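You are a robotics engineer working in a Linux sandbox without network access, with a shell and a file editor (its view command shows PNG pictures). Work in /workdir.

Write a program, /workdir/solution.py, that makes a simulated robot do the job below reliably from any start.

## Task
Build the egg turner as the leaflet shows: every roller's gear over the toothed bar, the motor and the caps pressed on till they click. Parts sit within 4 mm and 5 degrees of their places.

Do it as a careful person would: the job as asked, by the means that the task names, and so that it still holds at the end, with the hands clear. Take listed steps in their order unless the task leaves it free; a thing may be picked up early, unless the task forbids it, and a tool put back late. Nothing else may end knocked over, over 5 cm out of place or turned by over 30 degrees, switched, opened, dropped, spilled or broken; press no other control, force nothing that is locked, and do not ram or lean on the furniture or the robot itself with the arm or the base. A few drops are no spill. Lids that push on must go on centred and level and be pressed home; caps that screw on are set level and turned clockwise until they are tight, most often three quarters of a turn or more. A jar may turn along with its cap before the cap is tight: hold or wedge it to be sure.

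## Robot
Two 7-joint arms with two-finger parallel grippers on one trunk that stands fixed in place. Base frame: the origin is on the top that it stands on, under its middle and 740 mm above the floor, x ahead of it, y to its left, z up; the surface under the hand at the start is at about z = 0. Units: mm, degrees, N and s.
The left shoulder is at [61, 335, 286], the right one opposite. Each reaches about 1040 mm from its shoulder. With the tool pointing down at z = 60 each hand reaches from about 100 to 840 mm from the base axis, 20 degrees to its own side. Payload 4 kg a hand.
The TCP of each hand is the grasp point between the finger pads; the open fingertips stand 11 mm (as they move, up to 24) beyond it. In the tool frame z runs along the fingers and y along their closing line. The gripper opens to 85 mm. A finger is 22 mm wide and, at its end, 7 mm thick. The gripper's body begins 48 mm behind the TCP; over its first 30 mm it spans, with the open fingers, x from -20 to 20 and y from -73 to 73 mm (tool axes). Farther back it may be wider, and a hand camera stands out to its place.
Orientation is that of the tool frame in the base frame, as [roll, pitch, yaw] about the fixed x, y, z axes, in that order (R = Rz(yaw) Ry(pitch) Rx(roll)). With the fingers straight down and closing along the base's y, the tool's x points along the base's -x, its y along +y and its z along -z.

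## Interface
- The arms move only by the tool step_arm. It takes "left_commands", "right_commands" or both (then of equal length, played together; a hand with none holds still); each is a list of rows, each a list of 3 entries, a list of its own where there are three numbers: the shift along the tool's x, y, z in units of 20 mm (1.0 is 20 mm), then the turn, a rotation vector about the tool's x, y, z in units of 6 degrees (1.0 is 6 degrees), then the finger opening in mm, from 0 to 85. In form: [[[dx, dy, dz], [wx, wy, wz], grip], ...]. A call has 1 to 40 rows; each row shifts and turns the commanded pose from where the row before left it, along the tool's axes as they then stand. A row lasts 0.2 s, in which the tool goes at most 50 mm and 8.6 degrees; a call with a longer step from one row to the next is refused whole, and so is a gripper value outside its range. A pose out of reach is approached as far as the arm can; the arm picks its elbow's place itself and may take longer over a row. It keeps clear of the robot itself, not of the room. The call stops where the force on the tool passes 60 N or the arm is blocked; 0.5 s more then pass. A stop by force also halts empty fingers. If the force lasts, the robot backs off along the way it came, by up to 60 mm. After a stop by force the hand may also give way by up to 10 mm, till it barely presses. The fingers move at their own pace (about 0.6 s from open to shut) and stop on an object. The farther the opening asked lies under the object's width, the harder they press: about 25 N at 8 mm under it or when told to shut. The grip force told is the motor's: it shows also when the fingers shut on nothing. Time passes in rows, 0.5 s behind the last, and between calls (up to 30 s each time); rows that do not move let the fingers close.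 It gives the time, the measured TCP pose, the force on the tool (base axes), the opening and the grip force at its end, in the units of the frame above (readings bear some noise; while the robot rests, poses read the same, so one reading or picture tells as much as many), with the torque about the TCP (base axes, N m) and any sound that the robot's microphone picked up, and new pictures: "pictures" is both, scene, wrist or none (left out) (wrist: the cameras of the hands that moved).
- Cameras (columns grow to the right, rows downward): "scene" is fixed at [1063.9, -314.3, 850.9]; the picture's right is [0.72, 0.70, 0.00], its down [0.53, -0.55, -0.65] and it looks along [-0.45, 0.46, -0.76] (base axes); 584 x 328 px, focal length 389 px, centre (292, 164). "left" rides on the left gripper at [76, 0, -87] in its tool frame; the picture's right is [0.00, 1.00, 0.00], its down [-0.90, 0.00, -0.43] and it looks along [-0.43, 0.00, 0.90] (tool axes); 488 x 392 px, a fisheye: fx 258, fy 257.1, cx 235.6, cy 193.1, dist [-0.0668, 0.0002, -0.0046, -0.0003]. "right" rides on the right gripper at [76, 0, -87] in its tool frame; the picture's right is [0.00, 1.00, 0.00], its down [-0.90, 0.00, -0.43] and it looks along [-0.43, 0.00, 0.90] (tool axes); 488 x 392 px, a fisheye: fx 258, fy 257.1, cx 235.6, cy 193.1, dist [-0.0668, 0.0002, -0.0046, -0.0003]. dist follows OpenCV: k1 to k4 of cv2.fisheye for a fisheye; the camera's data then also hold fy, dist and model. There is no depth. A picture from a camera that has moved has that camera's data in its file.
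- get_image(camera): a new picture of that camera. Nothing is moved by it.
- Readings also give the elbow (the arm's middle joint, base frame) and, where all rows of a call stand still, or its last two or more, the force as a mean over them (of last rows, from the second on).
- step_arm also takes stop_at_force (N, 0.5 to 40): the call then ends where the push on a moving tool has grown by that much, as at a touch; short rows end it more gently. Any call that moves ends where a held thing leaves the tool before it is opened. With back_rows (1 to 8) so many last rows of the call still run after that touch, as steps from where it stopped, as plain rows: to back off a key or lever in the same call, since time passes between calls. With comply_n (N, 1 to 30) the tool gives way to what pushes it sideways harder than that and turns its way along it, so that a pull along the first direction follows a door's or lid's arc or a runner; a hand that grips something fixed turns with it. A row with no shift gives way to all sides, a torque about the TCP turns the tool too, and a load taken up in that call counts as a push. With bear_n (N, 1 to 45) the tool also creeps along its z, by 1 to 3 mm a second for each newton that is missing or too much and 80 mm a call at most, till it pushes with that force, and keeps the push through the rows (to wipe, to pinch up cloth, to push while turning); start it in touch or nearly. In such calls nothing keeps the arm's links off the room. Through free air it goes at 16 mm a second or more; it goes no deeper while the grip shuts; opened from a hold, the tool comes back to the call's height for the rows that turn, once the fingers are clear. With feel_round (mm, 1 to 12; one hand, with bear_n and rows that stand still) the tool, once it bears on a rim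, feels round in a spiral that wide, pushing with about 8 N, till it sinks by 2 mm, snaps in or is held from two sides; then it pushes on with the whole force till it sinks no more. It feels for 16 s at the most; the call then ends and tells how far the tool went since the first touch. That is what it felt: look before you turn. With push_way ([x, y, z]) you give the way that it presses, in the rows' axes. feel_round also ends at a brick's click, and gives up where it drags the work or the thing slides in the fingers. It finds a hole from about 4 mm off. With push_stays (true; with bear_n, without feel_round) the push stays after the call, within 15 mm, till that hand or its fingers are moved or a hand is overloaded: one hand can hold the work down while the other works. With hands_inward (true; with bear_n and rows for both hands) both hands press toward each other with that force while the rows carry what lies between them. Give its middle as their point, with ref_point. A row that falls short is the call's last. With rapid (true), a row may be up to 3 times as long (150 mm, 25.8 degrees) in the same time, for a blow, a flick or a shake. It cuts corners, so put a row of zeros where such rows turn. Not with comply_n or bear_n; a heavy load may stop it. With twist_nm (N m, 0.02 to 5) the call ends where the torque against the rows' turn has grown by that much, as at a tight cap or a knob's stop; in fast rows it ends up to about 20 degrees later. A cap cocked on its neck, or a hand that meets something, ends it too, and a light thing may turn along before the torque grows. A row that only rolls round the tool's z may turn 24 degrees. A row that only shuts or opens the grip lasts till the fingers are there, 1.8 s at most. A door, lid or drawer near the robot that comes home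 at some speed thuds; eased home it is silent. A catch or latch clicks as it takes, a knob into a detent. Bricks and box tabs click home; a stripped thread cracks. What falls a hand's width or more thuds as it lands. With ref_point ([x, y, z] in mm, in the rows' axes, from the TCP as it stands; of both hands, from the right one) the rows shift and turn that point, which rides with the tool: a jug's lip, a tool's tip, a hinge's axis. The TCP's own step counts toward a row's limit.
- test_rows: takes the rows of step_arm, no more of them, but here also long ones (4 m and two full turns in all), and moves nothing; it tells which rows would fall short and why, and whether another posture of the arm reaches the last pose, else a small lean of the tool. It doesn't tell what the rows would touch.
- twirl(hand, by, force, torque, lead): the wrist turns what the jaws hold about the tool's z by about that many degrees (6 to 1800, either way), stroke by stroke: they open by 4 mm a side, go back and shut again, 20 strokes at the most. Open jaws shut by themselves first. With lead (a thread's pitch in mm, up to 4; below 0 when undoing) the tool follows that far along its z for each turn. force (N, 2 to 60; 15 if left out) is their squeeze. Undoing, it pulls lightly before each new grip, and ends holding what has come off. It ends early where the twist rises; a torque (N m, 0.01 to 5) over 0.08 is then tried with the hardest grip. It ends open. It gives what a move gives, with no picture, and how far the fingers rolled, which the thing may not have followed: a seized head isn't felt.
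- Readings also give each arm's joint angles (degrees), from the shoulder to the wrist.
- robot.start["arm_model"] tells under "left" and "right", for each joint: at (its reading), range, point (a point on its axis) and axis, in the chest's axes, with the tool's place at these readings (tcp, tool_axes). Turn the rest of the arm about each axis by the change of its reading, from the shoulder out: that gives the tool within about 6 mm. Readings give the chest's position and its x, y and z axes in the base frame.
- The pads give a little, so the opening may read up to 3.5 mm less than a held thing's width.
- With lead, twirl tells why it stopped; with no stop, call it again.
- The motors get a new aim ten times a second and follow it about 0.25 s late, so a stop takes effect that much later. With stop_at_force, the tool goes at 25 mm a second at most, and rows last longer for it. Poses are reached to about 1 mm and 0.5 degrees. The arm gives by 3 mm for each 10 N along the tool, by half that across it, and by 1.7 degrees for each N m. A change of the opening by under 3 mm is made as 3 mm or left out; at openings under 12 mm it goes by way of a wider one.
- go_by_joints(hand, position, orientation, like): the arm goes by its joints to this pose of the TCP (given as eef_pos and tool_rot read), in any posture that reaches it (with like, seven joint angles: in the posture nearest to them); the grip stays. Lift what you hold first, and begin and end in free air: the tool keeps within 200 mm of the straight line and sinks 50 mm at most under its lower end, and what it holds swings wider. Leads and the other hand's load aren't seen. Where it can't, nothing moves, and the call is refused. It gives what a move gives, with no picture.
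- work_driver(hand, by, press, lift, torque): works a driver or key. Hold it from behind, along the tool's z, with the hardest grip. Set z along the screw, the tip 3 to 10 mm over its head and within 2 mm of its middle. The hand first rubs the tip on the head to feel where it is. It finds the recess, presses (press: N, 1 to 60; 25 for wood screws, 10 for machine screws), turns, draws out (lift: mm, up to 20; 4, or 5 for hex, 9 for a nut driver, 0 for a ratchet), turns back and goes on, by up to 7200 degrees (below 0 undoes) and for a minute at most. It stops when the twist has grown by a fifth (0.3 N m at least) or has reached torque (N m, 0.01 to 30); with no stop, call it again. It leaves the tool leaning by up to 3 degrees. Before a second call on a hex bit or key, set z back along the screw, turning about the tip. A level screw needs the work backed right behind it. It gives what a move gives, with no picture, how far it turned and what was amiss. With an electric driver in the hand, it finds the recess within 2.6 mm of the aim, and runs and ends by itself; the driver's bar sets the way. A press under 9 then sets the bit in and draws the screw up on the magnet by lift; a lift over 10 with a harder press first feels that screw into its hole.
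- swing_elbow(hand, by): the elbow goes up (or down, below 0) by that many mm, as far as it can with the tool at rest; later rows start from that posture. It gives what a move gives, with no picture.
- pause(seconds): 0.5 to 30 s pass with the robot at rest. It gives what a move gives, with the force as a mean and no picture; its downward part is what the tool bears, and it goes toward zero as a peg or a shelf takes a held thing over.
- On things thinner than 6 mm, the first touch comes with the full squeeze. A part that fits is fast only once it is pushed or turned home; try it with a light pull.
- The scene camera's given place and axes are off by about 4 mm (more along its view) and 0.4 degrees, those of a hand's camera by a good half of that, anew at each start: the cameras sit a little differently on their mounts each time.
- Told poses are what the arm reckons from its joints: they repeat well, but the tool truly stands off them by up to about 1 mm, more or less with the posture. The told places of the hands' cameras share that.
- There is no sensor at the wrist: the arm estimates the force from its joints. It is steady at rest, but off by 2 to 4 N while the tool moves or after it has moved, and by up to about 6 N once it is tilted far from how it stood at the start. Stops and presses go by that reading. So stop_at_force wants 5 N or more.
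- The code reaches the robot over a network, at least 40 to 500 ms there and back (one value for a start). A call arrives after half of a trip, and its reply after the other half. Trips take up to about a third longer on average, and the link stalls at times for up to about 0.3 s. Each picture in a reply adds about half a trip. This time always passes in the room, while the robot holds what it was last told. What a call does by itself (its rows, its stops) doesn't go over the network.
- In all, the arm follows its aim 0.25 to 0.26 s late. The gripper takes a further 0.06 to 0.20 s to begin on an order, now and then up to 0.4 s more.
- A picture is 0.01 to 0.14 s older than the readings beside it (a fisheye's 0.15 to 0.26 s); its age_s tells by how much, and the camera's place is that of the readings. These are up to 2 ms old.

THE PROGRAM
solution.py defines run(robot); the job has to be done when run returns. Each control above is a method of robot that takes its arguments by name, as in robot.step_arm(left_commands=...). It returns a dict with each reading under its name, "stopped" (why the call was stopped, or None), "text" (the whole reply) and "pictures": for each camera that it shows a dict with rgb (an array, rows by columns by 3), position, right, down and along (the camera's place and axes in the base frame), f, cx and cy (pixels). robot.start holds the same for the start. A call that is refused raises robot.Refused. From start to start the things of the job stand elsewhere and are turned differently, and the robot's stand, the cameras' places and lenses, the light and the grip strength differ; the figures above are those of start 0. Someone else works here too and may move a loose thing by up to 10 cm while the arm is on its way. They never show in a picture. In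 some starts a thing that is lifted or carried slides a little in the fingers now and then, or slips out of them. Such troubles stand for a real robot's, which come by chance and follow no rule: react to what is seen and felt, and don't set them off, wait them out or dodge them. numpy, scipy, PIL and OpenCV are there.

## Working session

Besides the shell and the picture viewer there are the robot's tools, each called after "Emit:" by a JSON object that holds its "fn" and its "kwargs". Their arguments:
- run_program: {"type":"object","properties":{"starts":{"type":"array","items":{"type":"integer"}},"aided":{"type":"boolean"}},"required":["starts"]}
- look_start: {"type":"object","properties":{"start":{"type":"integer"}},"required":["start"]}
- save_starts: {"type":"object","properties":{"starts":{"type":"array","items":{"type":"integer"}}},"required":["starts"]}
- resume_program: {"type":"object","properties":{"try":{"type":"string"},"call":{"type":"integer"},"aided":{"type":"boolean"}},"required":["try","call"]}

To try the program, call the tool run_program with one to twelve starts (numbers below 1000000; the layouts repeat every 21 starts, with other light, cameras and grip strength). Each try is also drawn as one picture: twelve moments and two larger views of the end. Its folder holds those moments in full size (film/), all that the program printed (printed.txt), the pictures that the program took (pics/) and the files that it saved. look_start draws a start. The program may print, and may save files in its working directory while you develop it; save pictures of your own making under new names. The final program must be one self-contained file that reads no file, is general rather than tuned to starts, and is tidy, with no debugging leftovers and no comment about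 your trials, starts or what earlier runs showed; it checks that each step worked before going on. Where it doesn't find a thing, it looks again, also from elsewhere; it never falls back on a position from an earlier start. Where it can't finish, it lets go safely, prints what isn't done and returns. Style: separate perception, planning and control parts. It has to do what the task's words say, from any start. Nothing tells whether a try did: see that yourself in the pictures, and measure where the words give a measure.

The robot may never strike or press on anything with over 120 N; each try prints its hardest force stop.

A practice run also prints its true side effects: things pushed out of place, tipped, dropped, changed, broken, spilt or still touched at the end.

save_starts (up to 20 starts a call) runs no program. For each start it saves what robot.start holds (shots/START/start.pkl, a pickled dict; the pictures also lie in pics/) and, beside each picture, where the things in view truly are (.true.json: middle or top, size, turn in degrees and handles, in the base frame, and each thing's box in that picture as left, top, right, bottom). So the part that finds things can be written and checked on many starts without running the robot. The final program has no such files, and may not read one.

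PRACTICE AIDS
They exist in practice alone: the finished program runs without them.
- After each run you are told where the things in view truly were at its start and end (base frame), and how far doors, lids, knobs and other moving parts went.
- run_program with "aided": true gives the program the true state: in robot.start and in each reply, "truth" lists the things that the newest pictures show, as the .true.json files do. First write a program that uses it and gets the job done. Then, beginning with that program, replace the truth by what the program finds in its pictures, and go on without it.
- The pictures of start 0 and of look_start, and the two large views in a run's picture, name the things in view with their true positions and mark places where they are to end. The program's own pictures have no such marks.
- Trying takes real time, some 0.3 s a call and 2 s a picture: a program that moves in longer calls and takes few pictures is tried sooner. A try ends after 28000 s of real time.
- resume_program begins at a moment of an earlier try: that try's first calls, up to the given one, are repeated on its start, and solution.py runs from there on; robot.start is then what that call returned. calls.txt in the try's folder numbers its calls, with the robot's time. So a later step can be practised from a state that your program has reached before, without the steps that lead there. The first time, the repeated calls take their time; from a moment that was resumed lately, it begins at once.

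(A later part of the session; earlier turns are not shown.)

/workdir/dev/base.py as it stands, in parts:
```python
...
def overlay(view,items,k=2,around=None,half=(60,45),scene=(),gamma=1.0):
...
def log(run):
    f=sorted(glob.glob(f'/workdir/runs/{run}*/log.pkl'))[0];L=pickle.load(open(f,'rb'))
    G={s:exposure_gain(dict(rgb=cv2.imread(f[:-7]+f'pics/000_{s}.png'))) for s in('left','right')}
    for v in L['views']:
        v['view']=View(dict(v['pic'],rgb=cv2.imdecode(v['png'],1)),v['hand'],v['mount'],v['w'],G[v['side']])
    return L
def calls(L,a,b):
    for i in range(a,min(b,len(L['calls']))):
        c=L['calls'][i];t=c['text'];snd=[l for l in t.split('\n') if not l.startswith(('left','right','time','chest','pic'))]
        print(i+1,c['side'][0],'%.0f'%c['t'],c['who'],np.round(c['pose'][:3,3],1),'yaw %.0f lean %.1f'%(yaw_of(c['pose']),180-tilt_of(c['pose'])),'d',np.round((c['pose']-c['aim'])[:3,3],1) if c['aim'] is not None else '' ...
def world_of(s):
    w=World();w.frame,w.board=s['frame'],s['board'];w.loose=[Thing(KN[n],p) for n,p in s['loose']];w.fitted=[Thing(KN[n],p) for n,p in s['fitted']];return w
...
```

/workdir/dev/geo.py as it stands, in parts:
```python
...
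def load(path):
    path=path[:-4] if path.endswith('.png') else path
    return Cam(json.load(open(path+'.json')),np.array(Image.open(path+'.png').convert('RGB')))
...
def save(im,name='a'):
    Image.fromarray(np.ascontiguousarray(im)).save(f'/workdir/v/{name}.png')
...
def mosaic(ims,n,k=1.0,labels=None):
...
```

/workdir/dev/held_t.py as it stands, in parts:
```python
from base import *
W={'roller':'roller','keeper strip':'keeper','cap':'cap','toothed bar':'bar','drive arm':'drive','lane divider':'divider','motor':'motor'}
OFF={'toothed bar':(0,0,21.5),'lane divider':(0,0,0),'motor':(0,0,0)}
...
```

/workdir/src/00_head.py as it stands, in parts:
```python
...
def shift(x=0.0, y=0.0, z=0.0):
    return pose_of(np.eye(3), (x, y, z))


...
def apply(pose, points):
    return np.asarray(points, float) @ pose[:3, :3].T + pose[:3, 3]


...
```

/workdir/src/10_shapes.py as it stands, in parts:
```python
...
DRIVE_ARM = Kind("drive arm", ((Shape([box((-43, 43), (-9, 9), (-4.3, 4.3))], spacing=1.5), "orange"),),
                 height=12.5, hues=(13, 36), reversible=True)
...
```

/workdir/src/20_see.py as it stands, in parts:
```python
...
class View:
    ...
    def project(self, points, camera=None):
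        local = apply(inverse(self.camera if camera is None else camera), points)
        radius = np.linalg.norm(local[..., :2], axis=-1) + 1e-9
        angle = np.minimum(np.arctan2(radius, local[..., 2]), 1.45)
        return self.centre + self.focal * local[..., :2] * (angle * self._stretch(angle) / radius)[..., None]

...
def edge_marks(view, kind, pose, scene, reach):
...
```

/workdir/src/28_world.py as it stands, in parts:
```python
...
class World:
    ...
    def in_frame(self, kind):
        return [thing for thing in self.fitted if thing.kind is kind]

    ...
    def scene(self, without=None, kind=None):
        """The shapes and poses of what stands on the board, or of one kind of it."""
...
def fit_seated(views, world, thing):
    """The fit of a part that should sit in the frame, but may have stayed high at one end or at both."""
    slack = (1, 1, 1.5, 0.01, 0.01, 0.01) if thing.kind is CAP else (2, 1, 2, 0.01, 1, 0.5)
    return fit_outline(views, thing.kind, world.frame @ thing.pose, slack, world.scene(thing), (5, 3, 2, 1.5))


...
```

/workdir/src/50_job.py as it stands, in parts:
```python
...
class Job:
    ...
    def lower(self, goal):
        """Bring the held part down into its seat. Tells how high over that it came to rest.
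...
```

```bash
cd /workdir; for r in runs/012* runs/013* runs/014*; do echo -n "$r: "; grep -E "down toothed|check toothed|^  bar " $r/printed.txt | cut -c1-110 | tr '\n' '|'; echo; done | sed 's/toothed bar//g; s/runs\///; s/  */ /g' | cut -c1-330
```

```text
012_start0: down [0.2 0. 0.7] [0.2 1.8 3. ] False| check 0.97 1.0 38 [ 0.9 0.2 -0. -0. 0. -0.1] 1.0| check 0.81 0.81 37 [ 0.7 -0.1 -0. -0. 0. 0.1] 0.8|
012_start1: down [0.7 0. 0.6] [1.1 0.9 0.1] True| check 0.95 0.96 38 [ 0.8 0. -0. 0. 0. -0.1] 0.9| check 0.63 0.56 38 [ 1.1 -0.1 -0. 0. 0. 0. ] 1.1| check 0.62 0.69 89 [ 0.7 -0.1 -0. -0. 0. -0. ] 0.8|
012_start10: down [ 0.4 -0.7 1. ] [-0.7 -2.6 2.1] True| check 0.76 0.74 37 [-0.2 0.2 -0. -0. 0. -0. ] 0.4| check 0.61 0.56 36 [-1.5 0.1 -0. 0. 0. 0.1] 1.5| check 0.58 0.69 88 [-1. 0.1 -0. 0. 0. -0. ] 1.0|
012_start13: down [0.5 0.8 0.4] [-1. 0. 0.9] False| check 0.94 0.96 36 [ 1.7 0. -0. 0. -0. 0.1] 1.7| check 0.76 0.7 38 [ 1. -0.1 -0. 0. 0. 0.1] 1.0|
012_start2: down [-0.1 0.5 0.4] [-0.2 -0.4 4.3] False| check 0.95 1.0 37 [ 0.9 0.2 -0. 0. 0. 0. ] 1.0| check 0.86 0.85 37 [ 0.2 0.2 -0. -0. 0. 0.1] 0.6|
012_start3: down [0.2 0.7 0.7] [-0.2 -1.2 2.8] True| check 0.92 0.96 38 [ 1.4 0.2 -0.1 -0. 0. -0.1] 1.5| check 0.66 0.74 38 [ 1. -0. -0.1 -0. 0. 0.1] 1.1|
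012_start4: down [-0.3 -0.2 14.4] [0. 1. 3.2] True| down [-0.2 -0.4 1.8] [ 0.3 -0.5 2.4] True| check 0.61 0.48 38 [ 1. -0.2 0. -0. -0. -0.1] 1.1| check 0.94 0.92 139 [ 6.7 0.1 0. -0. -0. 0.1] 6.7| down [ 0.4 -0.3 7.2] [-0.6 0.7 1.3] True| down [ 0.2 -0.1 2.4] [ 0.2 -0.6 2.5] True| check 0.81 0.78 37 [ 0.2 0.1 -0. 0. 0. -0.1] 0.4
012_start5: down [ 0.6 -0.3 1.3] [-2.2 -0.6 0.6] True| down [ 0.7 -0.2 1.2] [-0.7 -1.2 5. ] False| check 0.95 1.0 38 [ 1.3 0.1 -0.1 -0. 0. -0.1] 1.3| check 0.82 0.81 38 [ 0.6 -0.1 -0. -0. 0. 0. ] 0.6|
013_start11: down [0.1 0.5 0.8] [ 1.4 -1.1 3. ] False| check 0.95/0.98/56 [ 1.6 -0.3 -0.1 0. -0. 0. ]| bar 0.83/0.96/126 0.5|
013_start12: down [ 0.6 -0.1 0.1] [-0.4 -0.2 0.9] False| check 0.85/0.89/55 [-1.8 -0.5 -0.1 0. 0. -0.1]| bar 0.82/0.94/127 -0.5|
013_start15: down [ 1. -0.1 1.6] [-0.4 -1.7 2.2] True| check 0.86/0.84/56 [ 0.8 -0.4 -0. 0. -0. -0.1]| bar 0.74/0.74/115 1.0|
013_start17: down [0.3 0.4 1.5] [-1.5 0.9 4. ] False| check 0.82/0.93/57 [ 1.2 -0.3 -0.1 -0. 0. -0.2]| bar 0.70/0.74/126 0.7|
013_start20: down [ 0.2 -0.8 1.7] [-0.9 0.3 3.3] True| check 0.95/0.98/55 [ 0.6 0. -0.1 -0. 0. 0. ]| bar 0.82/0.91/114 0.0|
013_start29: down [ 0.3 -0.4 1.9] [-1.4 -0.4 1.5] True| check 0.96/0.98/56 [ 0.9 -0. -0.1 0. 0. -0.1]| bar 0.93/0.98/120 0.5|
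013_start35: down [-0.4 -0.5 1. ] [-1.8 -2.8 3. ] False| check 0.84/0.89/55 [ 0.1 -0.1 -0.1 -0. 0. 0. ]|
013_start37: down [ 0.5 -0.4 0.8] [-0.6 -0.8 3. ] False| check 0.71/0.69/56 [ 0.4 -0.2 -0. 0. -0. -0.2]| bar 0.70/0.76/118 0.3|
013_start39: down [ 0.5 -0.3 0.3] [0.1 0.1 1.7] False| check 0.84/0.87/55 [-0.7 -0. -0.1 0. 0. -0.1]| bar 0.90/0.94/126 -0.6|
013_start6: down [ 0.2 -0.2 0.9] [-1.5 -0.5 2.2] False| check 0.73/0.82/56 [ 0.9 -0.1 -0.1 0. 0. 0.1]| bar 0.85/0.91/120 -0.0|
013_start7: down [0.3 0. 0.4] [0.4 2.8 0.7] False| check 0.80/0.98/55 [ 0.5 0.1 -0.1 -0. 0. 0.1]| bar 0.69/0.85/124 -0.2|
013_start9: down [-0.2 -0.8 0.4] [ 0.6 -0.3 -0.2] False| check 0.91/0.93/55 [-0.5 -0.3 -0.1 0. 0. 0. ]| bar 0.90/0.95/120 -1.0|
014_start100: down [-0.4 0.3 -0.3] [ 1.5 -0.5 0.2] False| check 0.96/0.94/147 [-0.3 1. -1.7] [-0.5 1. -1.2]| bar 0.65/0.77/135 -0.3|
014_start101: down [0.3 0.7 0.1] [ 3.2 -0.3 1.3] False| check 0.75/0.85/151 [-0. 1. -1.6] [-0.5 1. -1.3]| bar 0.61/0.81/132 0.1|
014_start102: down [ 0.4 0.1 -0.4] [0. 4. 2.6] False| check 0.99/0.94/147 [ 0.2 0.8 -2.2] [ 0. 0.8 -1.6]| bar 0.76/0.87/135 -0.1|
014_start103: down [ 0.2 -0. 3.8] [ 0.3 -0.6 -2.7] True| check 0.72/0.94/194 [ 0.7 0.9 -1.8] [ 0.3 0.9 -0.4]| bar 0.78/0.88/131 -0.0|
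014_start104: down [ 0.5 -0.2 -0.3] [ 0.4 -1.3 1. ] False| check 0.86/0.90/151 [-0.1 0.7 -1.1] [-0.4 0.7 -0.9]| bar 0.73/0.89/132 -1.0|
014_start105: down [0.4 0.1 4.5] [-0.4 -0.4 0.2] True| down [ 0.3 -0.6 2.6] [-0.5 -0.9 4.9] False| check 0.98/1.00/182 [ 0.6 2.7 -1.4] [-0.1 2.7 -0.5]| bar 0.84/0.93/134 1.4|
014_start106: down [ 0.4 0. -0.1] [-0.4 0. 0.8] False| check 0.97/0.89/148 [-0.1 0.9 -1.5] [-0.5 0.9 -1.2]| bar 0.79/0.93/132 -0.1|
014_start107: down [0.1 0.5 1. ] [-0.2 -0.4 6. ] False| check 0.98/0.92/149 [-0.1 0.3 -1.7] [ 0.2 0.3 -0.6]| bar 0.73/0.89/131 -0.4|
014_start108: down [1. 0.2 6.2] [-1.1 0.6 -0.8] True| down [ 0.2 -0.7 1.7] [-0.8 1.8 6. ] False| check 0.94/0.97/149 [-0.1 1.8 -1.5] [-0.2 1.8 -1.2]| bar 0.77/0.82/142 1.2|
014_start109: down [0.8 0.3 0.9] [-1.6 1. 3.8] False| check 0.95/0.88/151 [ 0.4 1.8 -1.2] [0.1 1.7 0.3]| bar 0.85/0.93/130 0.8|
014_start110: down [ 0.5 0.3 -0.5] [ 2.3 -1.1 0.5] False| check 0.94/0.89/147 [-0.2 0.9 -1.9] [-0.6 0.9 -0.9]| bar 0.73/0.85/132 -0.0|
014_start111: down [ 0.8 -0.4 5.1] [ 0.6 1.4 -0.8] True| down [-0.2 0.8 0.3] [ 1.7 -0.6 -0.7] False| check 0.23/0.38/151 [ 0.5 0.5 -0.1] [-0.8 0.5 1.2]|
```

```bash
cd /workdir; head -30 runs/014_start105/printed.txt | cut -c1-200; head -24 runs/014_start108/printed.txt | cut -c1-200
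```

```text
[c19 v14 t105] pick left toothed bar cost 0.0 [582. 381.  20.]
  held 0.96/0.92/125  [ 0.2  0.   0.  -0.  -0.1  0. ]
  down toothed bar [0.4 0.1 4.5] [-0.4 -0.4  0.2] True
Trouble: the toothed bar didn't go down into its place.
[c27 v16 t123] recover 
  held 0.93/0.85/125  [-1.  -0.  -0.6 -0.   0.8  0. ]
  held 0.95/0.92/125  [-1.2 -0.  -0.5 -0.   0.5 -0. ]
  down toothed bar [ 0.3 -0.6  2.6] [-0.5 -0.9  4.9] False
  gap 3.9 0.84/0.87/85
  check toothed bar 0.98/1.00/182 [ 0.6  2.7 -1.4] [-0.1  2.7 -0.5]
[c40 v23 t155] pick left roller cost 0.0 [ 555. -135.   27.]
  held 0.97/0.94/99  [ 0.3 -0.1 -0.2  0.  -0.1 -0. ]
  down roller [0.5 0.2 0.2] [ 1.7  2.4 -0.3] False
  gap -0.0 0.97/0.93/97
  check roller 0.97/1.00/236 [ 1.7 -0.1  0.9] [ 1.7 -0.   1. ]
[c55 v30 t190] pick left roller cost 0.0 [ 503. -135.   27.]
  held 0.91/0.94/99  [ 0.4 -0.1 -0.4  0.   0.2 -0. ]
  down roller [-0.1  0.5  0.4] [ 0.  -1.   1.2] False
  gap 0.5 1.00/1.00/99
  check roller 0.95/0.96/235 [0.3 0.4 1.1] [0.3 0.  1. ]
[c70 v37 t221] pick left roller cost 1.0 [ 451. -135.   26.]
  held 0.74/0.50/92  [ 0.8 -0.  -0.1  0.   0.  -0. ]
  down roller [-0.2  0.3  0.4] [-0.7  0.3  0.2] True
  gap 0.6 0.91/0.50/82
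  check roller 0.95/1.00/237 [ 0.4 -0.1  0.6] [ 0.4 -0.   1.1]
[c86 v44 t258] pick right roller cost 0.0 [ 607. -135.   26.]
  held 0.91/1.00/99  [ 0.7 -0.1 -0.4 -0.   0.1 -0. ]
  down roller [-0.3 -0.3 -0.1] [1.8 0.9 1.7] False
  gap -0.1 0.97/0.94/99
  check roller 0.96/0.97/247 [ 0.1 -0.1  0.9] [ 0.1 -0.   1.4]
[c19 v14 t105] pick left toothed bar cost 0.0 [633. 330.  20.]
  held 0.92/0.85/125  [ 0.6  0.2 -0.  -0.   0.   0.1]
  down toothed bar [1.  0.2 6.2] [-1.1  0.6 -0.8] True
Trouble: the toothed bar didn't go down into its place.
[c27 v16 t124] recover 
  held 0.97/0.95/125  [ 0.7  0.1 -0.1 -0.   0.   0. ]
  down toothed bar [ 0.2 -0.7  1.7] [-0.8  1.8  6. ] False
  gap 1.2 0.96/0.92/78
  check toothed bar 0.94/0.97/149 [-0.1  1.8 -1.5] [-0.2  1.8 -1.2]
[c39 v22 t156] pick left roller cost 0.0 [ 500. -174.   32.]
  held 0.97/1.00/96 SLID [-0.1 -0.1 -6.5  0.   0.6  0.1]
  held 0.98/1.00/96  [ 0.  -0.  -0.1  0.  -0.1  0. ]
  down roller [-0.6  0.6 10. ] [-0.6  0.   0.6] True
Trouble: the roller didn't go down into its place.
[c48 v25 t178] recover 
  held 0.91/0.84/95 SLID [ 1.   0.  -1.   0.   8.6 -0. ]
  held 0.87/0.84/95  [ 0.1  0.1  0.   0.  -0.1  0. ]
  down roller [1.1 0.6 9.7] [1.5 1.1 1.1] True
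Trouble: the roller didn't go down into its place.
[c54 v27 t190] recover 
  held 0.83/0.53/93 SLID [ 3.6  0.  -2.2  0.   9.7 -0. ]
  held 0.90/0.58/94  [ 0.1 -0.1 -0.1  0.  -0.2 -0. ]
  down roller [ 0.  -0.1  4.6] [0.1 2.1 0.9] True
Trouble: the roller didn't go down into its place.
```

```bash
cd /workdir/dev; cat > t.py <<'E'
from base import *
ims=[];lab=[]
for r in ('014_start100','014_start105','014_start108','014_start103'):
    L=log(r)
    idx=[i for i,v in enumerate(L['views']) if 'check' in v['who'] or 'side_views' in v['who']][:2]
    first=[i for i,c in enumerate(L['calls']) if 'lower' in c['who']]
    print(r,idx); calls(L,first[0]-1,first[0]+9)
    for i in idx:
        v=L['views'][i];ims.append(overlay(v['view'],[],k=1,gamma=1.2));lab.append(r[4:]+' %d'%i)
save(mosaic(ims,4,labels=lab))
E
python t.py | cut -c1-220
```

```text
014_start100 [17, 18]
25 l 121 go<travel [515.6 250.9 117.6] yaw -90 lean 0.3 d [ 0.3 -0.8  0.4] w 10.8 F [-1.3 -1.  -0.3] 
26 l 124 go<lower [511.5 250.5  62.7] yaw -90 lean 0.3 d [-0.3  0.4  0.1] w 10.8 F [0.9 0.5 0.2] 
27 l 126 feel<lower [511.4 250.4  52.3] yaw -90 lean 0.3 d [-0.4  0.3  0.2] w 10.8 F [ 1.5 -0.5  0.2] 
28 l 127 go<look [511.5 250.5  52.4] yaw -90 lean 0.3 d [0.1 0.1 0.1] w 10.8 F [ 1.1 -0.5  0.1] 
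29 l 128 let_go<insert [511.4 250.5  52.3] yaw -90 lean 0.3 d [-0.1  0.  -0.1] w 18.7 F [ 0.8 -1.2 -0.1] 
30 l 130 let_go<insert [511.1 251.   77.6] yaw -90 lean 0.3 d [-0.3  0.5  0.3] w 18.7 F [ 0.  -0.6 -1.3] 
31 l 133 go<travel [621.3 126.8 127.5] yaw -90 lean 0.2 d [-0.8 -0.2 -0. ] w 85.1 F [-0.1 -0.5 -1.1] 
32 l 136 go<travel [497.2 127.3 127.7] yaw -90 lean 0.2 d [ 0.1 -0.5  0.2] w 85.1 F [ 0.1 -0.6 -0.2] 
33 l 143 go<travel [ 449.  -162.2  168.2] yaw 75 lean 0.1 d [-0.3  0.3  1.2] w 85.1 F [-0.3 -0.5 -0.8] 
34 l 148 go<travel [ 446.6 -204.3  148.2] yaw -49 lean 0.2 d [0.8 0.1 1.2] w 85.1 F [ 0.  -0.2  0.4] 
014_start105 [19, 20]
25 l 118 go<travel [465.5 301.7 116.7] yaw -90 lean 0.1 d [-0.2  0.1  0.6] w 10.8 F [ 0.5  0.4 -1.2] 
26 l 121 go<lower [461.7 301.6  60.6] yaw -90 lean 0.1 d [-0.2  0.  -0. ] w 10.8 F [ 0.8 -0.8 -1.2] 
27 l 123 feel<lower [462.3 301.7  55.1] yaw -90 lean 0.0 d [0.4 0.1 5. ] w 10.8 F [-0.4 -0.4  0.2] stopped in row 5 (left hand): the force on the tool changed by as much as was asked; the commanded pose now lies on the r
28 l 124 recover<g [461.9 301.4  70.2] yaw -90 lean 0.1 d [-0.4 -0.3  0.1] w 10.8 F [-0.4 -0.6 -1.2] 
29 l 125 recover<g [461.  301.6 140.4] yaw -90 lean 0.0 d [-0.9  0.2  0.4] w 10.8 F [-0.1 -0.2 -0.9] 
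30 l 127 go<travel [464.5 301.8 115.2] yaw -90 lean 0.4 d [-0.4  0.2 -0.4] w 10.8 F [ 0.1  0.5 -0.6] 
31 l 129 go<look [464.9 302.6 118.6] yaw -90 lean 1.0 d [0.4 0.4 0.5] w 10.8 F [ 0.2  0.8 -1.4] 
32 l 132 go<lower [461.4 302.6  62.4] yaw -90 lean 0.5 d [-0.2 -0.6  0.1] w 10.8 F [-0.1 -0.6  0.1] 
33 l 134 feel<lower [461.9 302.6  54.9] yaw -90 lean 0.2 d [ 0.3 -0.6  3.1] w 10.8 F [-0.5 -0.9  4.9] 
34 l 135 go<look [462.  302.6  54.9] yaw -90 lean 0.3 d [0.1 0.  0. ] w 10.8 F [-0.4 -0.3  6.2] 
014_start108 [18, 19]
25 l 119 go<travel [515.  251.8 114.8] yaw -90 lean 0.1 d [ 0.1 -0.1 -0.3] w 10.8 F [ 0.3  1.2 -0.2] 
26 l 122 go<lower [511.7 250.9  59.6] yaw -90 lean 0.1 d [ 0.3 -0.  -0.4] w 10.8 F [ 0.1  2.1 -1.4] 
27 l 124 feel<lower [512.4 251.1  56.2] yaw -90 lean 0.1 d [1.  0.2 6.7] w 10.8 F [-1.1  0.6 -0.8] stopped in row 4 (left hand): the force on the tool changed by as much as was asked; the commanded pose now lies on the r
28 l 125 recover<g [512.1 250.7  71.2] yaw -90 lean 0.1 d [-0.3 -0.4  0. ] w 10.8 F [ 0.1  0.9 -0.1] 
29 l 126 recover<g [511.5 250.5 140.9] yaw -90 lean 0.1 d [-0.6 -0.2  0.9] w 10.8 F [-0.6 -0.5 -0.1] 
30 l 128 go<travel [514.2 250.5 115.4] yaw -90 lean 0.1 d [-0.2 -0.4  0.4] w 10.8 F [-1.3  1.2 -1. ] 
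31 l 132 go<lower [511.2 251.4  59.8] yaw -90 lean 0.3 d [-0.3 -0.2 -0.2] w 10.8 F [0.4 2.5 0. ] 
32 l 133 feel<lower [511.7 250.9  51.7] yaw -90 lean 0.1 d [ 0.2 -0.7  2.2] w 10.8 F [-0.8  1.8  6. ] 
33 l 135 go<look [511.7 251.   51.7] yaw -90 lean 0.3 d [0.  0.1 0. ] w 10.8 F [-0.3  1.8  5.5] 
34 l 137 let_go<insert [511.5 251.   51.7] yaw -90 lean 0.2 d [-0.2  0.   0. ] w 18.7 F [ 0.6  2.3 -0.1] 
014_start103 [19, 20]
37 l 155 go<travel [465.  301.  116.2] yaw -90 lean 0.2 d [-0.6 -0.3  0.4] w 10.6 F [ 1.2 -0.1  0. ] 
38 l 159 go<lower [461.8 301.4  61.3] yaw -90 lean 0.3 d [ 0.2  0.2 -0.3] w 10.6 F [ 0.3 -0.1 -0.9] 
39 l 161 feel<lower [461.8 301.2  55.4] yaw -90 lean 0.3 d [ 0.2 -0.   4.3] w 10.6 F [ 0.3 -0.6 -2.7] stopped in row 6 (left hand): the force on the tool changed by as much as was asked; the commanded pose now lies on th
40 l 162 let_go<insert [461.9 301.2  55.3] yaw -90 lean 0.3 d [ 0.1  0.  -0.1] w 18.6 F [ 0.3 -0.5 -2.5] 
41 l 164 let_go<insert [462.5 301.9  80.6] yaw -90 lean 0.4 d [0.6 0.7 0.3] w 18.6 F [ 0.  -0.7 -1.9] 
42 l 168 go<travel [572.8 178.3 127.7] yaw -90 lean 0.1 d [0.8 0.2 0.4] w 85.1 F [ 0.3  0.2 -0.2] 
43 l 171 go<travel [447.1 177.5 127.3] yaw -90 lean 0.1 d [ 0.1 -0.4 -0. ] w 85.1 F [1.9 0.3 0.9] 
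44 l 179 go<travel [ 501.9 -119.2  167.2] yaw 82 lean 0.2 d [ 1.3 -0.1 -0.4] w 85.1 F [-0.7  0.5  0.4] 
45 l 184 go<travel [ 502.5 -160.7  147.3] yaw -43 lean 0.1 d [ 0.9  0.5 -0.3] w 85.1 F [0.9 0.6 1.2] 
46 l 190 go<travel [ 554.6 -142.9   70.1] yaw 90 lean 0.2 d [ 0.7  0.2 -0.1] w 31.5 F [ 0.1 -0.8  1.1] 
```

View /workdir/v/a.png

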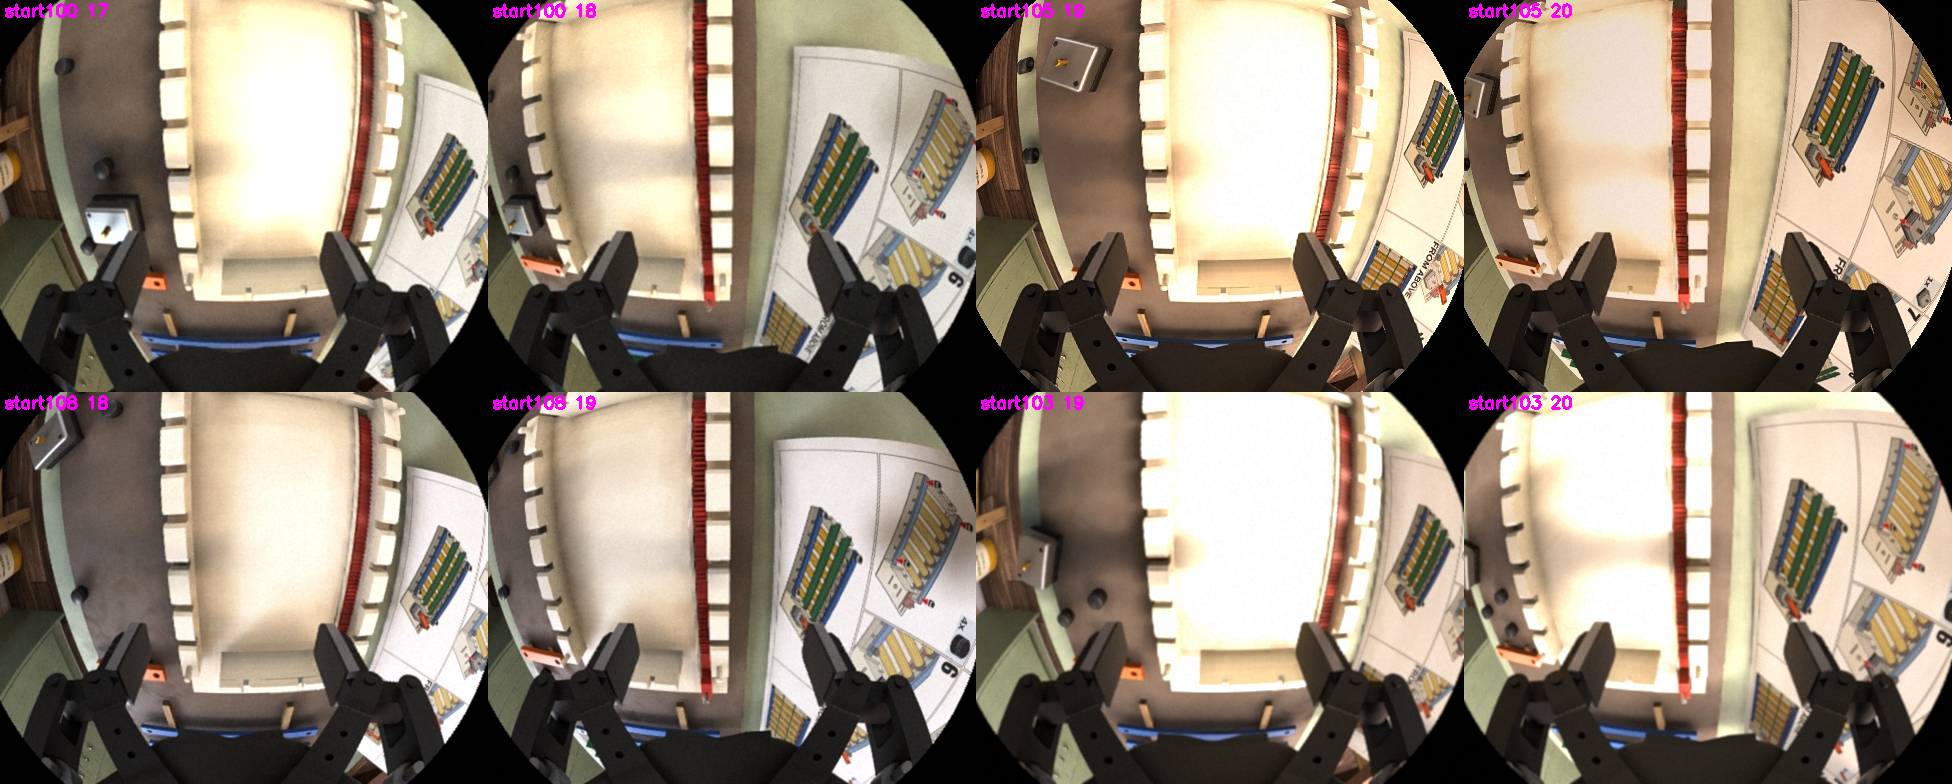

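```bash
cd /workdir/dev; cat > t.py <<'E'
from base import *
import os
for d in sorted(glob.glob('/workdir/runs/01[234]_*')):
    if not os.path.exists(d+'/log.pkl'): continue
    L=pickle.load(open(d+'/log.pkl','rb'))
    for i,c in enumerate(L['calls']):
        if c['stopped'] and 'changed by as much' not in c['stopped']:
            held=[v['state']['held'] for v in L['views'] if v['call']<=i][-1:]
            p=L['calls'][i-1]
            print(d[14:],i+1,c['who'],np.round(p['pose'][:3,3]),np.round(c['pose'][:3,3]),'w',p['w'],c['w'],c['stopped'][:60],[l[:50] for l in c['text'].split('\n') if l.lower().startswith('heard')])
E
python t.py | cut -c1-220 | head -40; cd ..; grep -h -c SLID runs/014*/printed.txt | tr '\n' ' '; grep -h Trouble runs/014*/printed.txt runs/013*/printed.txt | cut -c1-70 | sort | uniq -c | sort -rn | head -30
```

```text
012_start1 154 press<insert [449. 267.  85.] [448. 267.  77.] w 16.8 16.8 stopped in row 8 (left hand): it sank and bears again, or is ['heard: snap']
012_start1 169 press<insert [613. 267.  85.] [613. 267.  78.] w 16.8 16.8 stopped in row 8 (left hand): it sank and bears again, or is ['heard: snap']
012_start10 154 press<insert [449. 266.  85.] [448. 267.  77.] w 16.7 16.7 stopped in row 8 (left hand): it sank and bears again, or is ['heard: snap']
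012_start10 235 press<insert [610.  34.  89.] [611.  34.  81.] w 16.7 16.7 stopped in row 8 (right hand): it sank and bears again, or i ['heard: snap']
012_start2 184 press<insert [450.  33.  88.] [449.  33.  80.] w 16.7 16.7 stopped in row 8 (left hand): it sank and bears again, or is ['heard: snap']
012_start4 184 press<insert [448. 266.  86.] [447. 268.  78.] w 16.5 16.5 stopped in row 8 (left hand): it sank and bears again, or is ['heard: snap']
012_start4 229 press<insert [610.  34.  88.] [609.  34.  80.] w 16.8 16.8 stopped in row 8 (left hand): it sank and bears again, or is ['heard: snap']
012_start5 130 go<travel [616. 381.  67.] [607. 364. 140.] w 16.1 0.0 stopped in row 4 (left hand): the held thing left the tool;  []
012_start5 206 press<insert [450. -16.  86.] [449. -17.  78.] w 16.9 16.9 stopped in row 8 (right hand): it sank and bears again, or i ['heard: snap']
013_start12 213 press<insert [614.  32.  86.] [614.  32.  78.] w 16.8 16.8 stopped in row 8 (left hand): it sank and bears again, or is ['heard: snap']
013_start15 221 press<insert [532. 304.  58.] [531. 305.  53.] w 50.5 50.5 stopped in row 8 (left hand): it sank and bears again, or is []
013_start17 202 press<insert [613. 267.  85.] [612. 268.  78.] w 16.7 16.7 stopped in row 8 (left hand): it sank and bears again, or is ['heard: snap']
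013_start29 160 press<insert [450. 267.  85.] [448. 267.  77.] w 16.7 16.7 stopped in row 8 (left hand): it sank and bears again, or is ['heard: snap']
013_start35 160 press<insert [449. 267.  86.] [449. 267.  78.] w 16.9 16.9 stopped in row 8 (left hand): it sank and bears again, or is ['heard: snap']
013_start37 203 press<insert [659. 219.  87.] [659. 219.  80.] w 16.9 16.9 stopped in row 8 (left hand): it sank and bears again, or is ['heard: snap']
013_start9 189 press<insert [445.  34.  87.] [442.  37.  80.] w 16.9 16.9 stopped in row 8 (left hand): it sank and bears again, or is ['heard: snap']
014_start100 199 press<insert [496. -16.  90.] [494. -17.  80.] w 16.7 16.7 stopped in row 8 (left hand): it sank and bears again, or is ['heard: snap']
014_start102 212 press<insert [450. 268.  86.] [448. 268.  78.] w 16.7 16.7 stopped in row 8 (left hand): it sank and bears again, or is ['heard: snap']
014_start102 302 go<travel [699. 201.  65.] [688. 207. 141.] w 50.3 3.7 stopped in row 4 (left hand): the held thing left the tool;  []
014_start103 25 go<travel [455. 382.  76.] [455. 377. 140.] w 11.0 0.0 stopped in row 4 (left hand): the held thing left the tool;  []
014_start103 82 go<travel [ 450. -116.   66.] [486. -12. 139.] w 21.7 0.0 stopped in row 8 (left hand): the held thing left the tool;  []
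014_start103 163 go<travel [618. 430.  67.] [611. 419. 140.] w 16.0 0.0 stopped in row 4 (left hand): the held thing left the tool;  []
014_start105 140 go<travel [616. 430.  65.] [596. 394. 140.] w 16.0 0.0 stopped in row 5 (left hand): the held thing left the tool;  []
014_start105 189 press<insert [450. 268.  85.] [450. 269.  77.] w 16.8 16.8 stopped in row 8 (left hand): it sank and bears again, or is ['heard: snap']
014_start105 292 go<pick [684.  75.  46.] [683.  76.  66.] w 50.4 6.0 stopped in row 3 (left hand): the held thing left the tool;  []
014_start105 307 press<insert [532. 305.  56.] [532. 306.  50.] w 50.4 50.4 stopped in row 8 (left hand): it sank and bears again, or is []
014_start107 178 press<insert [449. 267.  84.] [448. 267.  76.] w 16.8 16.8 stopped in row 7 (left hand): it sank and bears again, or is ['heard: snap']
014_start109 100 go<pick [ 658. -142.   46.] [ 658. -142.   66.] w 21.6 0.0 stopped in row 3 (right hand): the held thing left the tool; []
2 0 1 2 0 0 0 0 3 1 0 0      12 Trouble: the frame isn't where it was.
     10 Trouble: the roller didn't go down into its place.
      6 Trouble: a toothed bar isn't where it was.
      5 Trouble: the keeper strip didn't go down into its place.
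      3 Trouble: the toothed bar didn't go down into its place.
      3 Trouble: the left arm didn't arrive: stopped in row 4 (left hand): the
      3 Trouble: no toothed bar is in sight.
      3 Trouble: a roller doesn't sit in its place.
      2 Trouble: the drive arm didn't go down into its place.
      2 Trouble: a cap isn't where it was.
      1 Trouble: the right arm didn't arrive: stopped in row 3 (right hand): t
      1 Trouble: the left arm didn't arrive: stopped in row 8 (left hand): the
      1 Trouble: the left arm didn't arrive: stopped in row 5 (left hand): the
      1 Trouble: the left arm didn't arrive: stopped in row 3 (left hand): the
      1 Trouble: the board isn't in sight.
      1 Trouble: a toothed bar doesn't sit in its place.
```

```bash
cd /workdir; for k in "drive arm" "lane divider" "keeper strip"; do echo "== $k"; grep -E "(check|review) $k" runs/014*/printed.txt | sed "s/runs.014_start//; s/.printed.txt//; s/$k//; s/  */ /g" | awk '{split($3,a,"/"); if (a[1]<0.8) print}' | cut -c1-110 | head -20; done; echo; grep -B6 -A8 "drive arm didn" runs/014_start102/printed.txt | cut -c1-120 | head -50
```

```text
== drive arm
100: check 0.71/0.89/237 [-0.2 0. 0. ] [-0.2 0.2 0.5]
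100: review 0.77/0.91/162 [ 0.3 -0.5 0.3] [ 0.3 -0.3 1. ]
101: check 0.62/0.83/238 [0.1 0.2 0.2] [ 0.2 -0.1 0.7]
102: check 0.69/0.76/237 [ 0.2 0.7 -0.6] [ 0.2 0.6 -0.5]
103: check 0.55/0.76/237 [ 1.2 -0.1 -0.5] [1.2 0. 1.1]
103: review 0.46/0.50/183 [0.9 0.1 0.5] [0.9 0.2 1.1]
103: check 0.56/0.75/295 [ 1.1 -0.6 0.3] [ 1.1 -0.6 0.4]
104: check 0.64/0.74/237 [ 0.4 -0.2 0.1] [ 0.4 -0.4 0.4]
104: review 0.58/0.71/181 [0.4 0.1 0.1] [0.4 0.2 0.1]
105: check 0.68/0.76/237 [ 0.6 -0.5 0.2] [ 0.6 -0.2 0.6]
105: review 0.78/0.92/184 [ 0.8 -0.1 0.3] [0.8 0. 0.7]
106: check 0.72/0.80/237 [ 0.4 -0.6 0.6] [ 0.4 -0.7 0.6]
109: check 0.63/0.76/238 [-0.2 -0.2 0.5] [-0.2 -0. 0.3]
110: check 0.72/0.95/237 [-0.2 -0. -0.1] [-0.2 -0.2 0.6]
== lane divider
103: review 0.76/0.58/509 [ 0.3 -0. -1. ] [-0.6 -0. 1.6]
== keeper strip

  down motor [ 0.6 -0.   3.4] [1.6 1.9 1.3] True
  pressed 1 -2.4 [0.8 0.5 3.4]
  bar 0.76/0.87/135 -0.1
[c327 v144 t828] pick left drive arm cost 1.2 [690. 300.  21.]
  held 0.92/0.85/106  [ 0.1 -0.1  0.2 -0.   0.4 -0. ]
  down drive arm [ 0.7 -0.2  9.5] [0.1 0.5 1.6] True
Trouble: the drive arm didn't go down into its place.
[c335 v146 t842] recover 
  held 0.88/0.82/104  [-0.3 -0.1 -0.1 -0.  -0.5 -0.1]
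  down drive arm [ 0.9  0.1 11.1] [ 0.5 -0.5  2.4] True
Trouble: the drive arm didn't go down into its place.
[c340 v147 t850] recover 
  held 0.89/0.82/104  [-0.2 -0.1 -0.1 -0.  -0.4 -0. ]
  down drive arm [ 0.4  0.8 -1.3] [-0.5  1.3  2.5] False
  gap -1.2 1.00/1.00/101
  check drive arm 0.69/0.76/237 [ 0.2  0.7 -0.6] [ 0.2  0.6 -0.5]
[c352 v153 t872] pick left lane divider cost 0.0 [581. 532.  23.]
  held 0.95/1.00/105  [-0.1 -0.1 -0.1  0.   0.1 -0.1]
  down lane divider [-0.4 -0.3  0. ] [ 0.2 -0.1  0.7] False
```

```bash
cd /workdir/dev; cat > t.py <<'E'
from base import *
ims=[];lab=[]
for r in ('014_start103','014_start104','014_start101','014_start107'):
    L=log(r)
    idx=[i for i,v in enumerate(L['views']) if 'side_views' in v['who'] and v['state']['fitted'] and v['state']['fitted'][-1][0]=='drive arm'][:2]
    w=world_of(L['views'][idx[1]+1]['state']);th=w.in_frame(DRIVE_ARM)[0];th.seat=th.pose
    views=[L['views'][i]['view'] for i in idx]
    fit=fit_seated(views,w,th);print(r,fit.support,fit.ends)
    for v in views:
        k=4;m=edge_marks(v,DRIVE_ARM,fit.pose,w.scene(th),1.5)
        im=cv2.resize(np.clip(v.rgb,0,255).astype(np.uint8),None,fx=k,fy=k,interpolation=cv2.INTER_CUBIC)
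        px=v.project(apply(fit.pose,m.points));miss=((m.edges-px)*m.normals).sum(1)
        for p,f,e in zip(px,m.found,miss):
            q=(p+.5)*k-.5;cv2.circle(im,(int(q[0]*16),int(q[1]*16)),16,(0,0,255) if not f else (0,255,0) if abs(e)<.8 else (255,0,255),-1,cv2.LINE_AA,4)
        u=v.project(fit.pose[:3,3]);x=int(np.clip(u[0]-65,0,358));y=int(np.clip(u[1]-30,0,330))
        ims.append(im[y*k:(y+60)*k,x*k:(x+130)*k]);lab.append(r[4:])
save(mosaic(ims,2,labels=lab))
E
python t.py | cut -c1-220
```

```text
014_start103 0.5527426160337553 0.7575757575757576
014_start104 0.6413502109704642 0.7424242424242424
014_start101 0.6260504201680672 0.8484848484848485
014_start107 0.8396624472573839 0.7878787878787878
```

View /workdir/v/a.png

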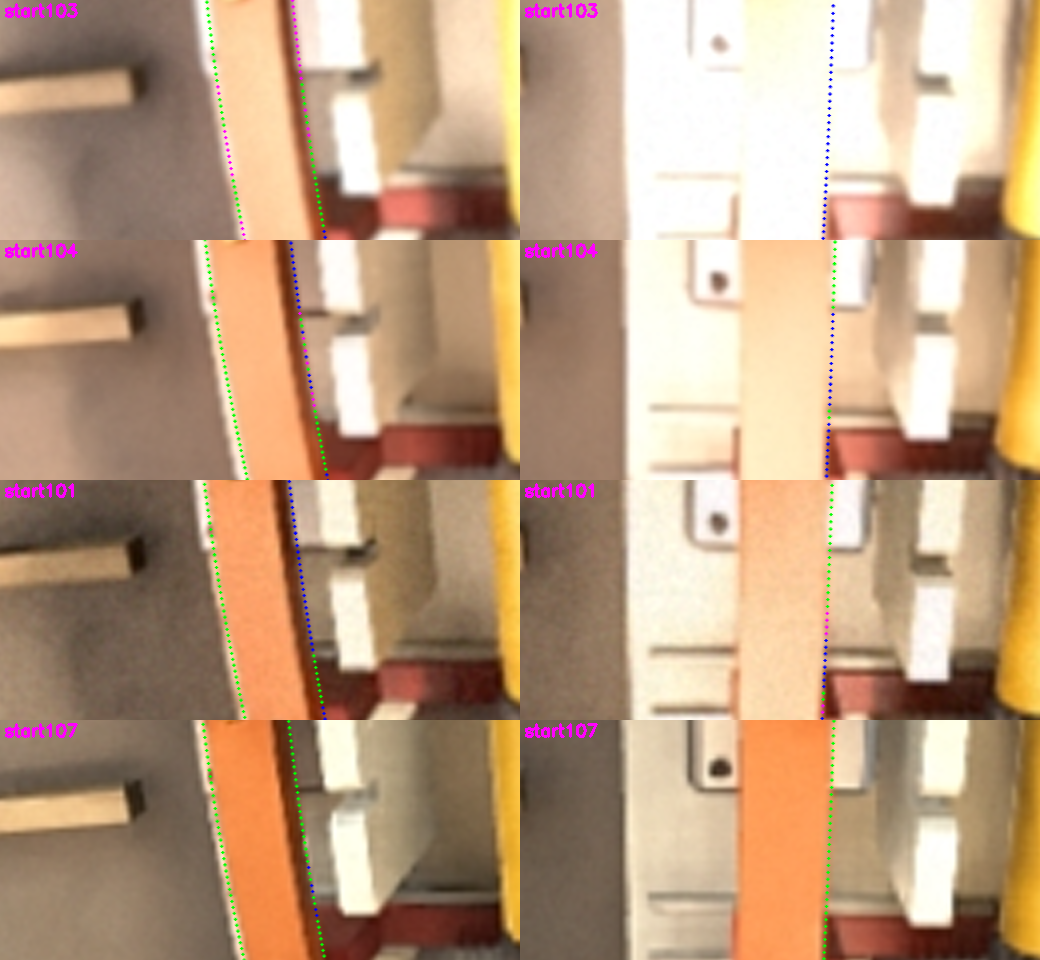

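```bash
cd /workdir/dev; cat > t.py <<'E'
from base import *
for r in ['014_start%d'%i for i in range(100,111)]:
    L=log(r)
    idx=[i for i,v in enumerate(L['views']) if 'side_views' in v['who'] and v['state']['fitted'] and v['state']['fitted'][-1][0]=='drive arm'][:2]
    w=world_of(L['views'][idx[1]+1]['state']);th=w.in_frame(DRIVE_ARM)[0];th.seat=th.pose
    views=[L['views'][i]['view'] for i in idx];out=[]
    for c,t in ((15,.8),(8,.8),(6,.8),(8,1.0)):
        th.kind=dataclasses.replace(DRIVE_ARM,contrast=c,tolerance=t);th.pose=th.seat
        fit=fit_seated(views,w,th)
        th.pose=shift(z=-10)@th.seat;bad=fit_seated(views,w,th)
        out.append('%.2f/%.2f (%.2f z%.0f)'%(fit.support,fit.ends,bad.support,(bad.pose-w.frame@th.pose)[2,3]))
    print(r,*out)
E
python t.py | cut -c1-220
```

```text
014_start100 0.72/0.89 (0.70 z9) 0.71/0.88 (0.71 z9) 0.71/0.88 (0.71 z9) 0.75/0.91 (0.74 z9)
014_start101 0.63/0.85 (0.62 z9) 0.64/0.86 (0.65 z10) 0.65/0.88 (0.65 z10) 0.71/0.95 (0.69 z10)
014_start102 0.69/0.76 (0.74 z8) 0.76/0.83 (0.76 z9) 0.80/0.91 (0.76 z9) 0.78/0.83 (0.76 z9)
014_start103 0.55/0.76 (0.53 z8) 0.58/0.77 (0.55 z8) 0.59/0.77 (0.55 z8) 0.64/0.77 (0.61 z8)
014_start104 0.64/0.74 (0.59 z9) 0.70/0.85 (0.62 z9) 0.72/0.94 (0.64 z10) 0.71/0.85 (0.66 z9)
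014_start105 0.68/0.74 (0.69 z10) 0.82/0.92 (0.79 z10) 0.83/0.94 (0.81 z10) 0.83/0.92 (0.81 z10)
014_start106 0.72/0.80 (0.70 z10) 0.84/0.94 (0.78 z10) 0.84/0.95 (0.79 z10) 0.85/0.94 (0.84 z10)
014_start107 0.84/0.79 (0.84 z10) 0.86/0.79 (0.85 z10) 0.86/0.79 (0.85 z10) 0.90/0.98 (0.91 z10)
014_start108 0.97/0.95 (0.95 z11) 0.97/0.97 (0.96 z11) 0.97/0.97 (0.96 z11) 0.98/0.97 (0.98 z11)
014_start109 0.63/0.76 (0.59 z9) 0.72/0.92 (0.68 z10) 0.73/0.95 (0.69 z10) 0.77/0.92 (0.72 z10)
014_start110 0.72/0.95 (0.68 z9) 0.74/0.97 (0.70 z9) 0.74/0.97 (0.70 z9) 0.79/0.98 (0.74 z9)
```

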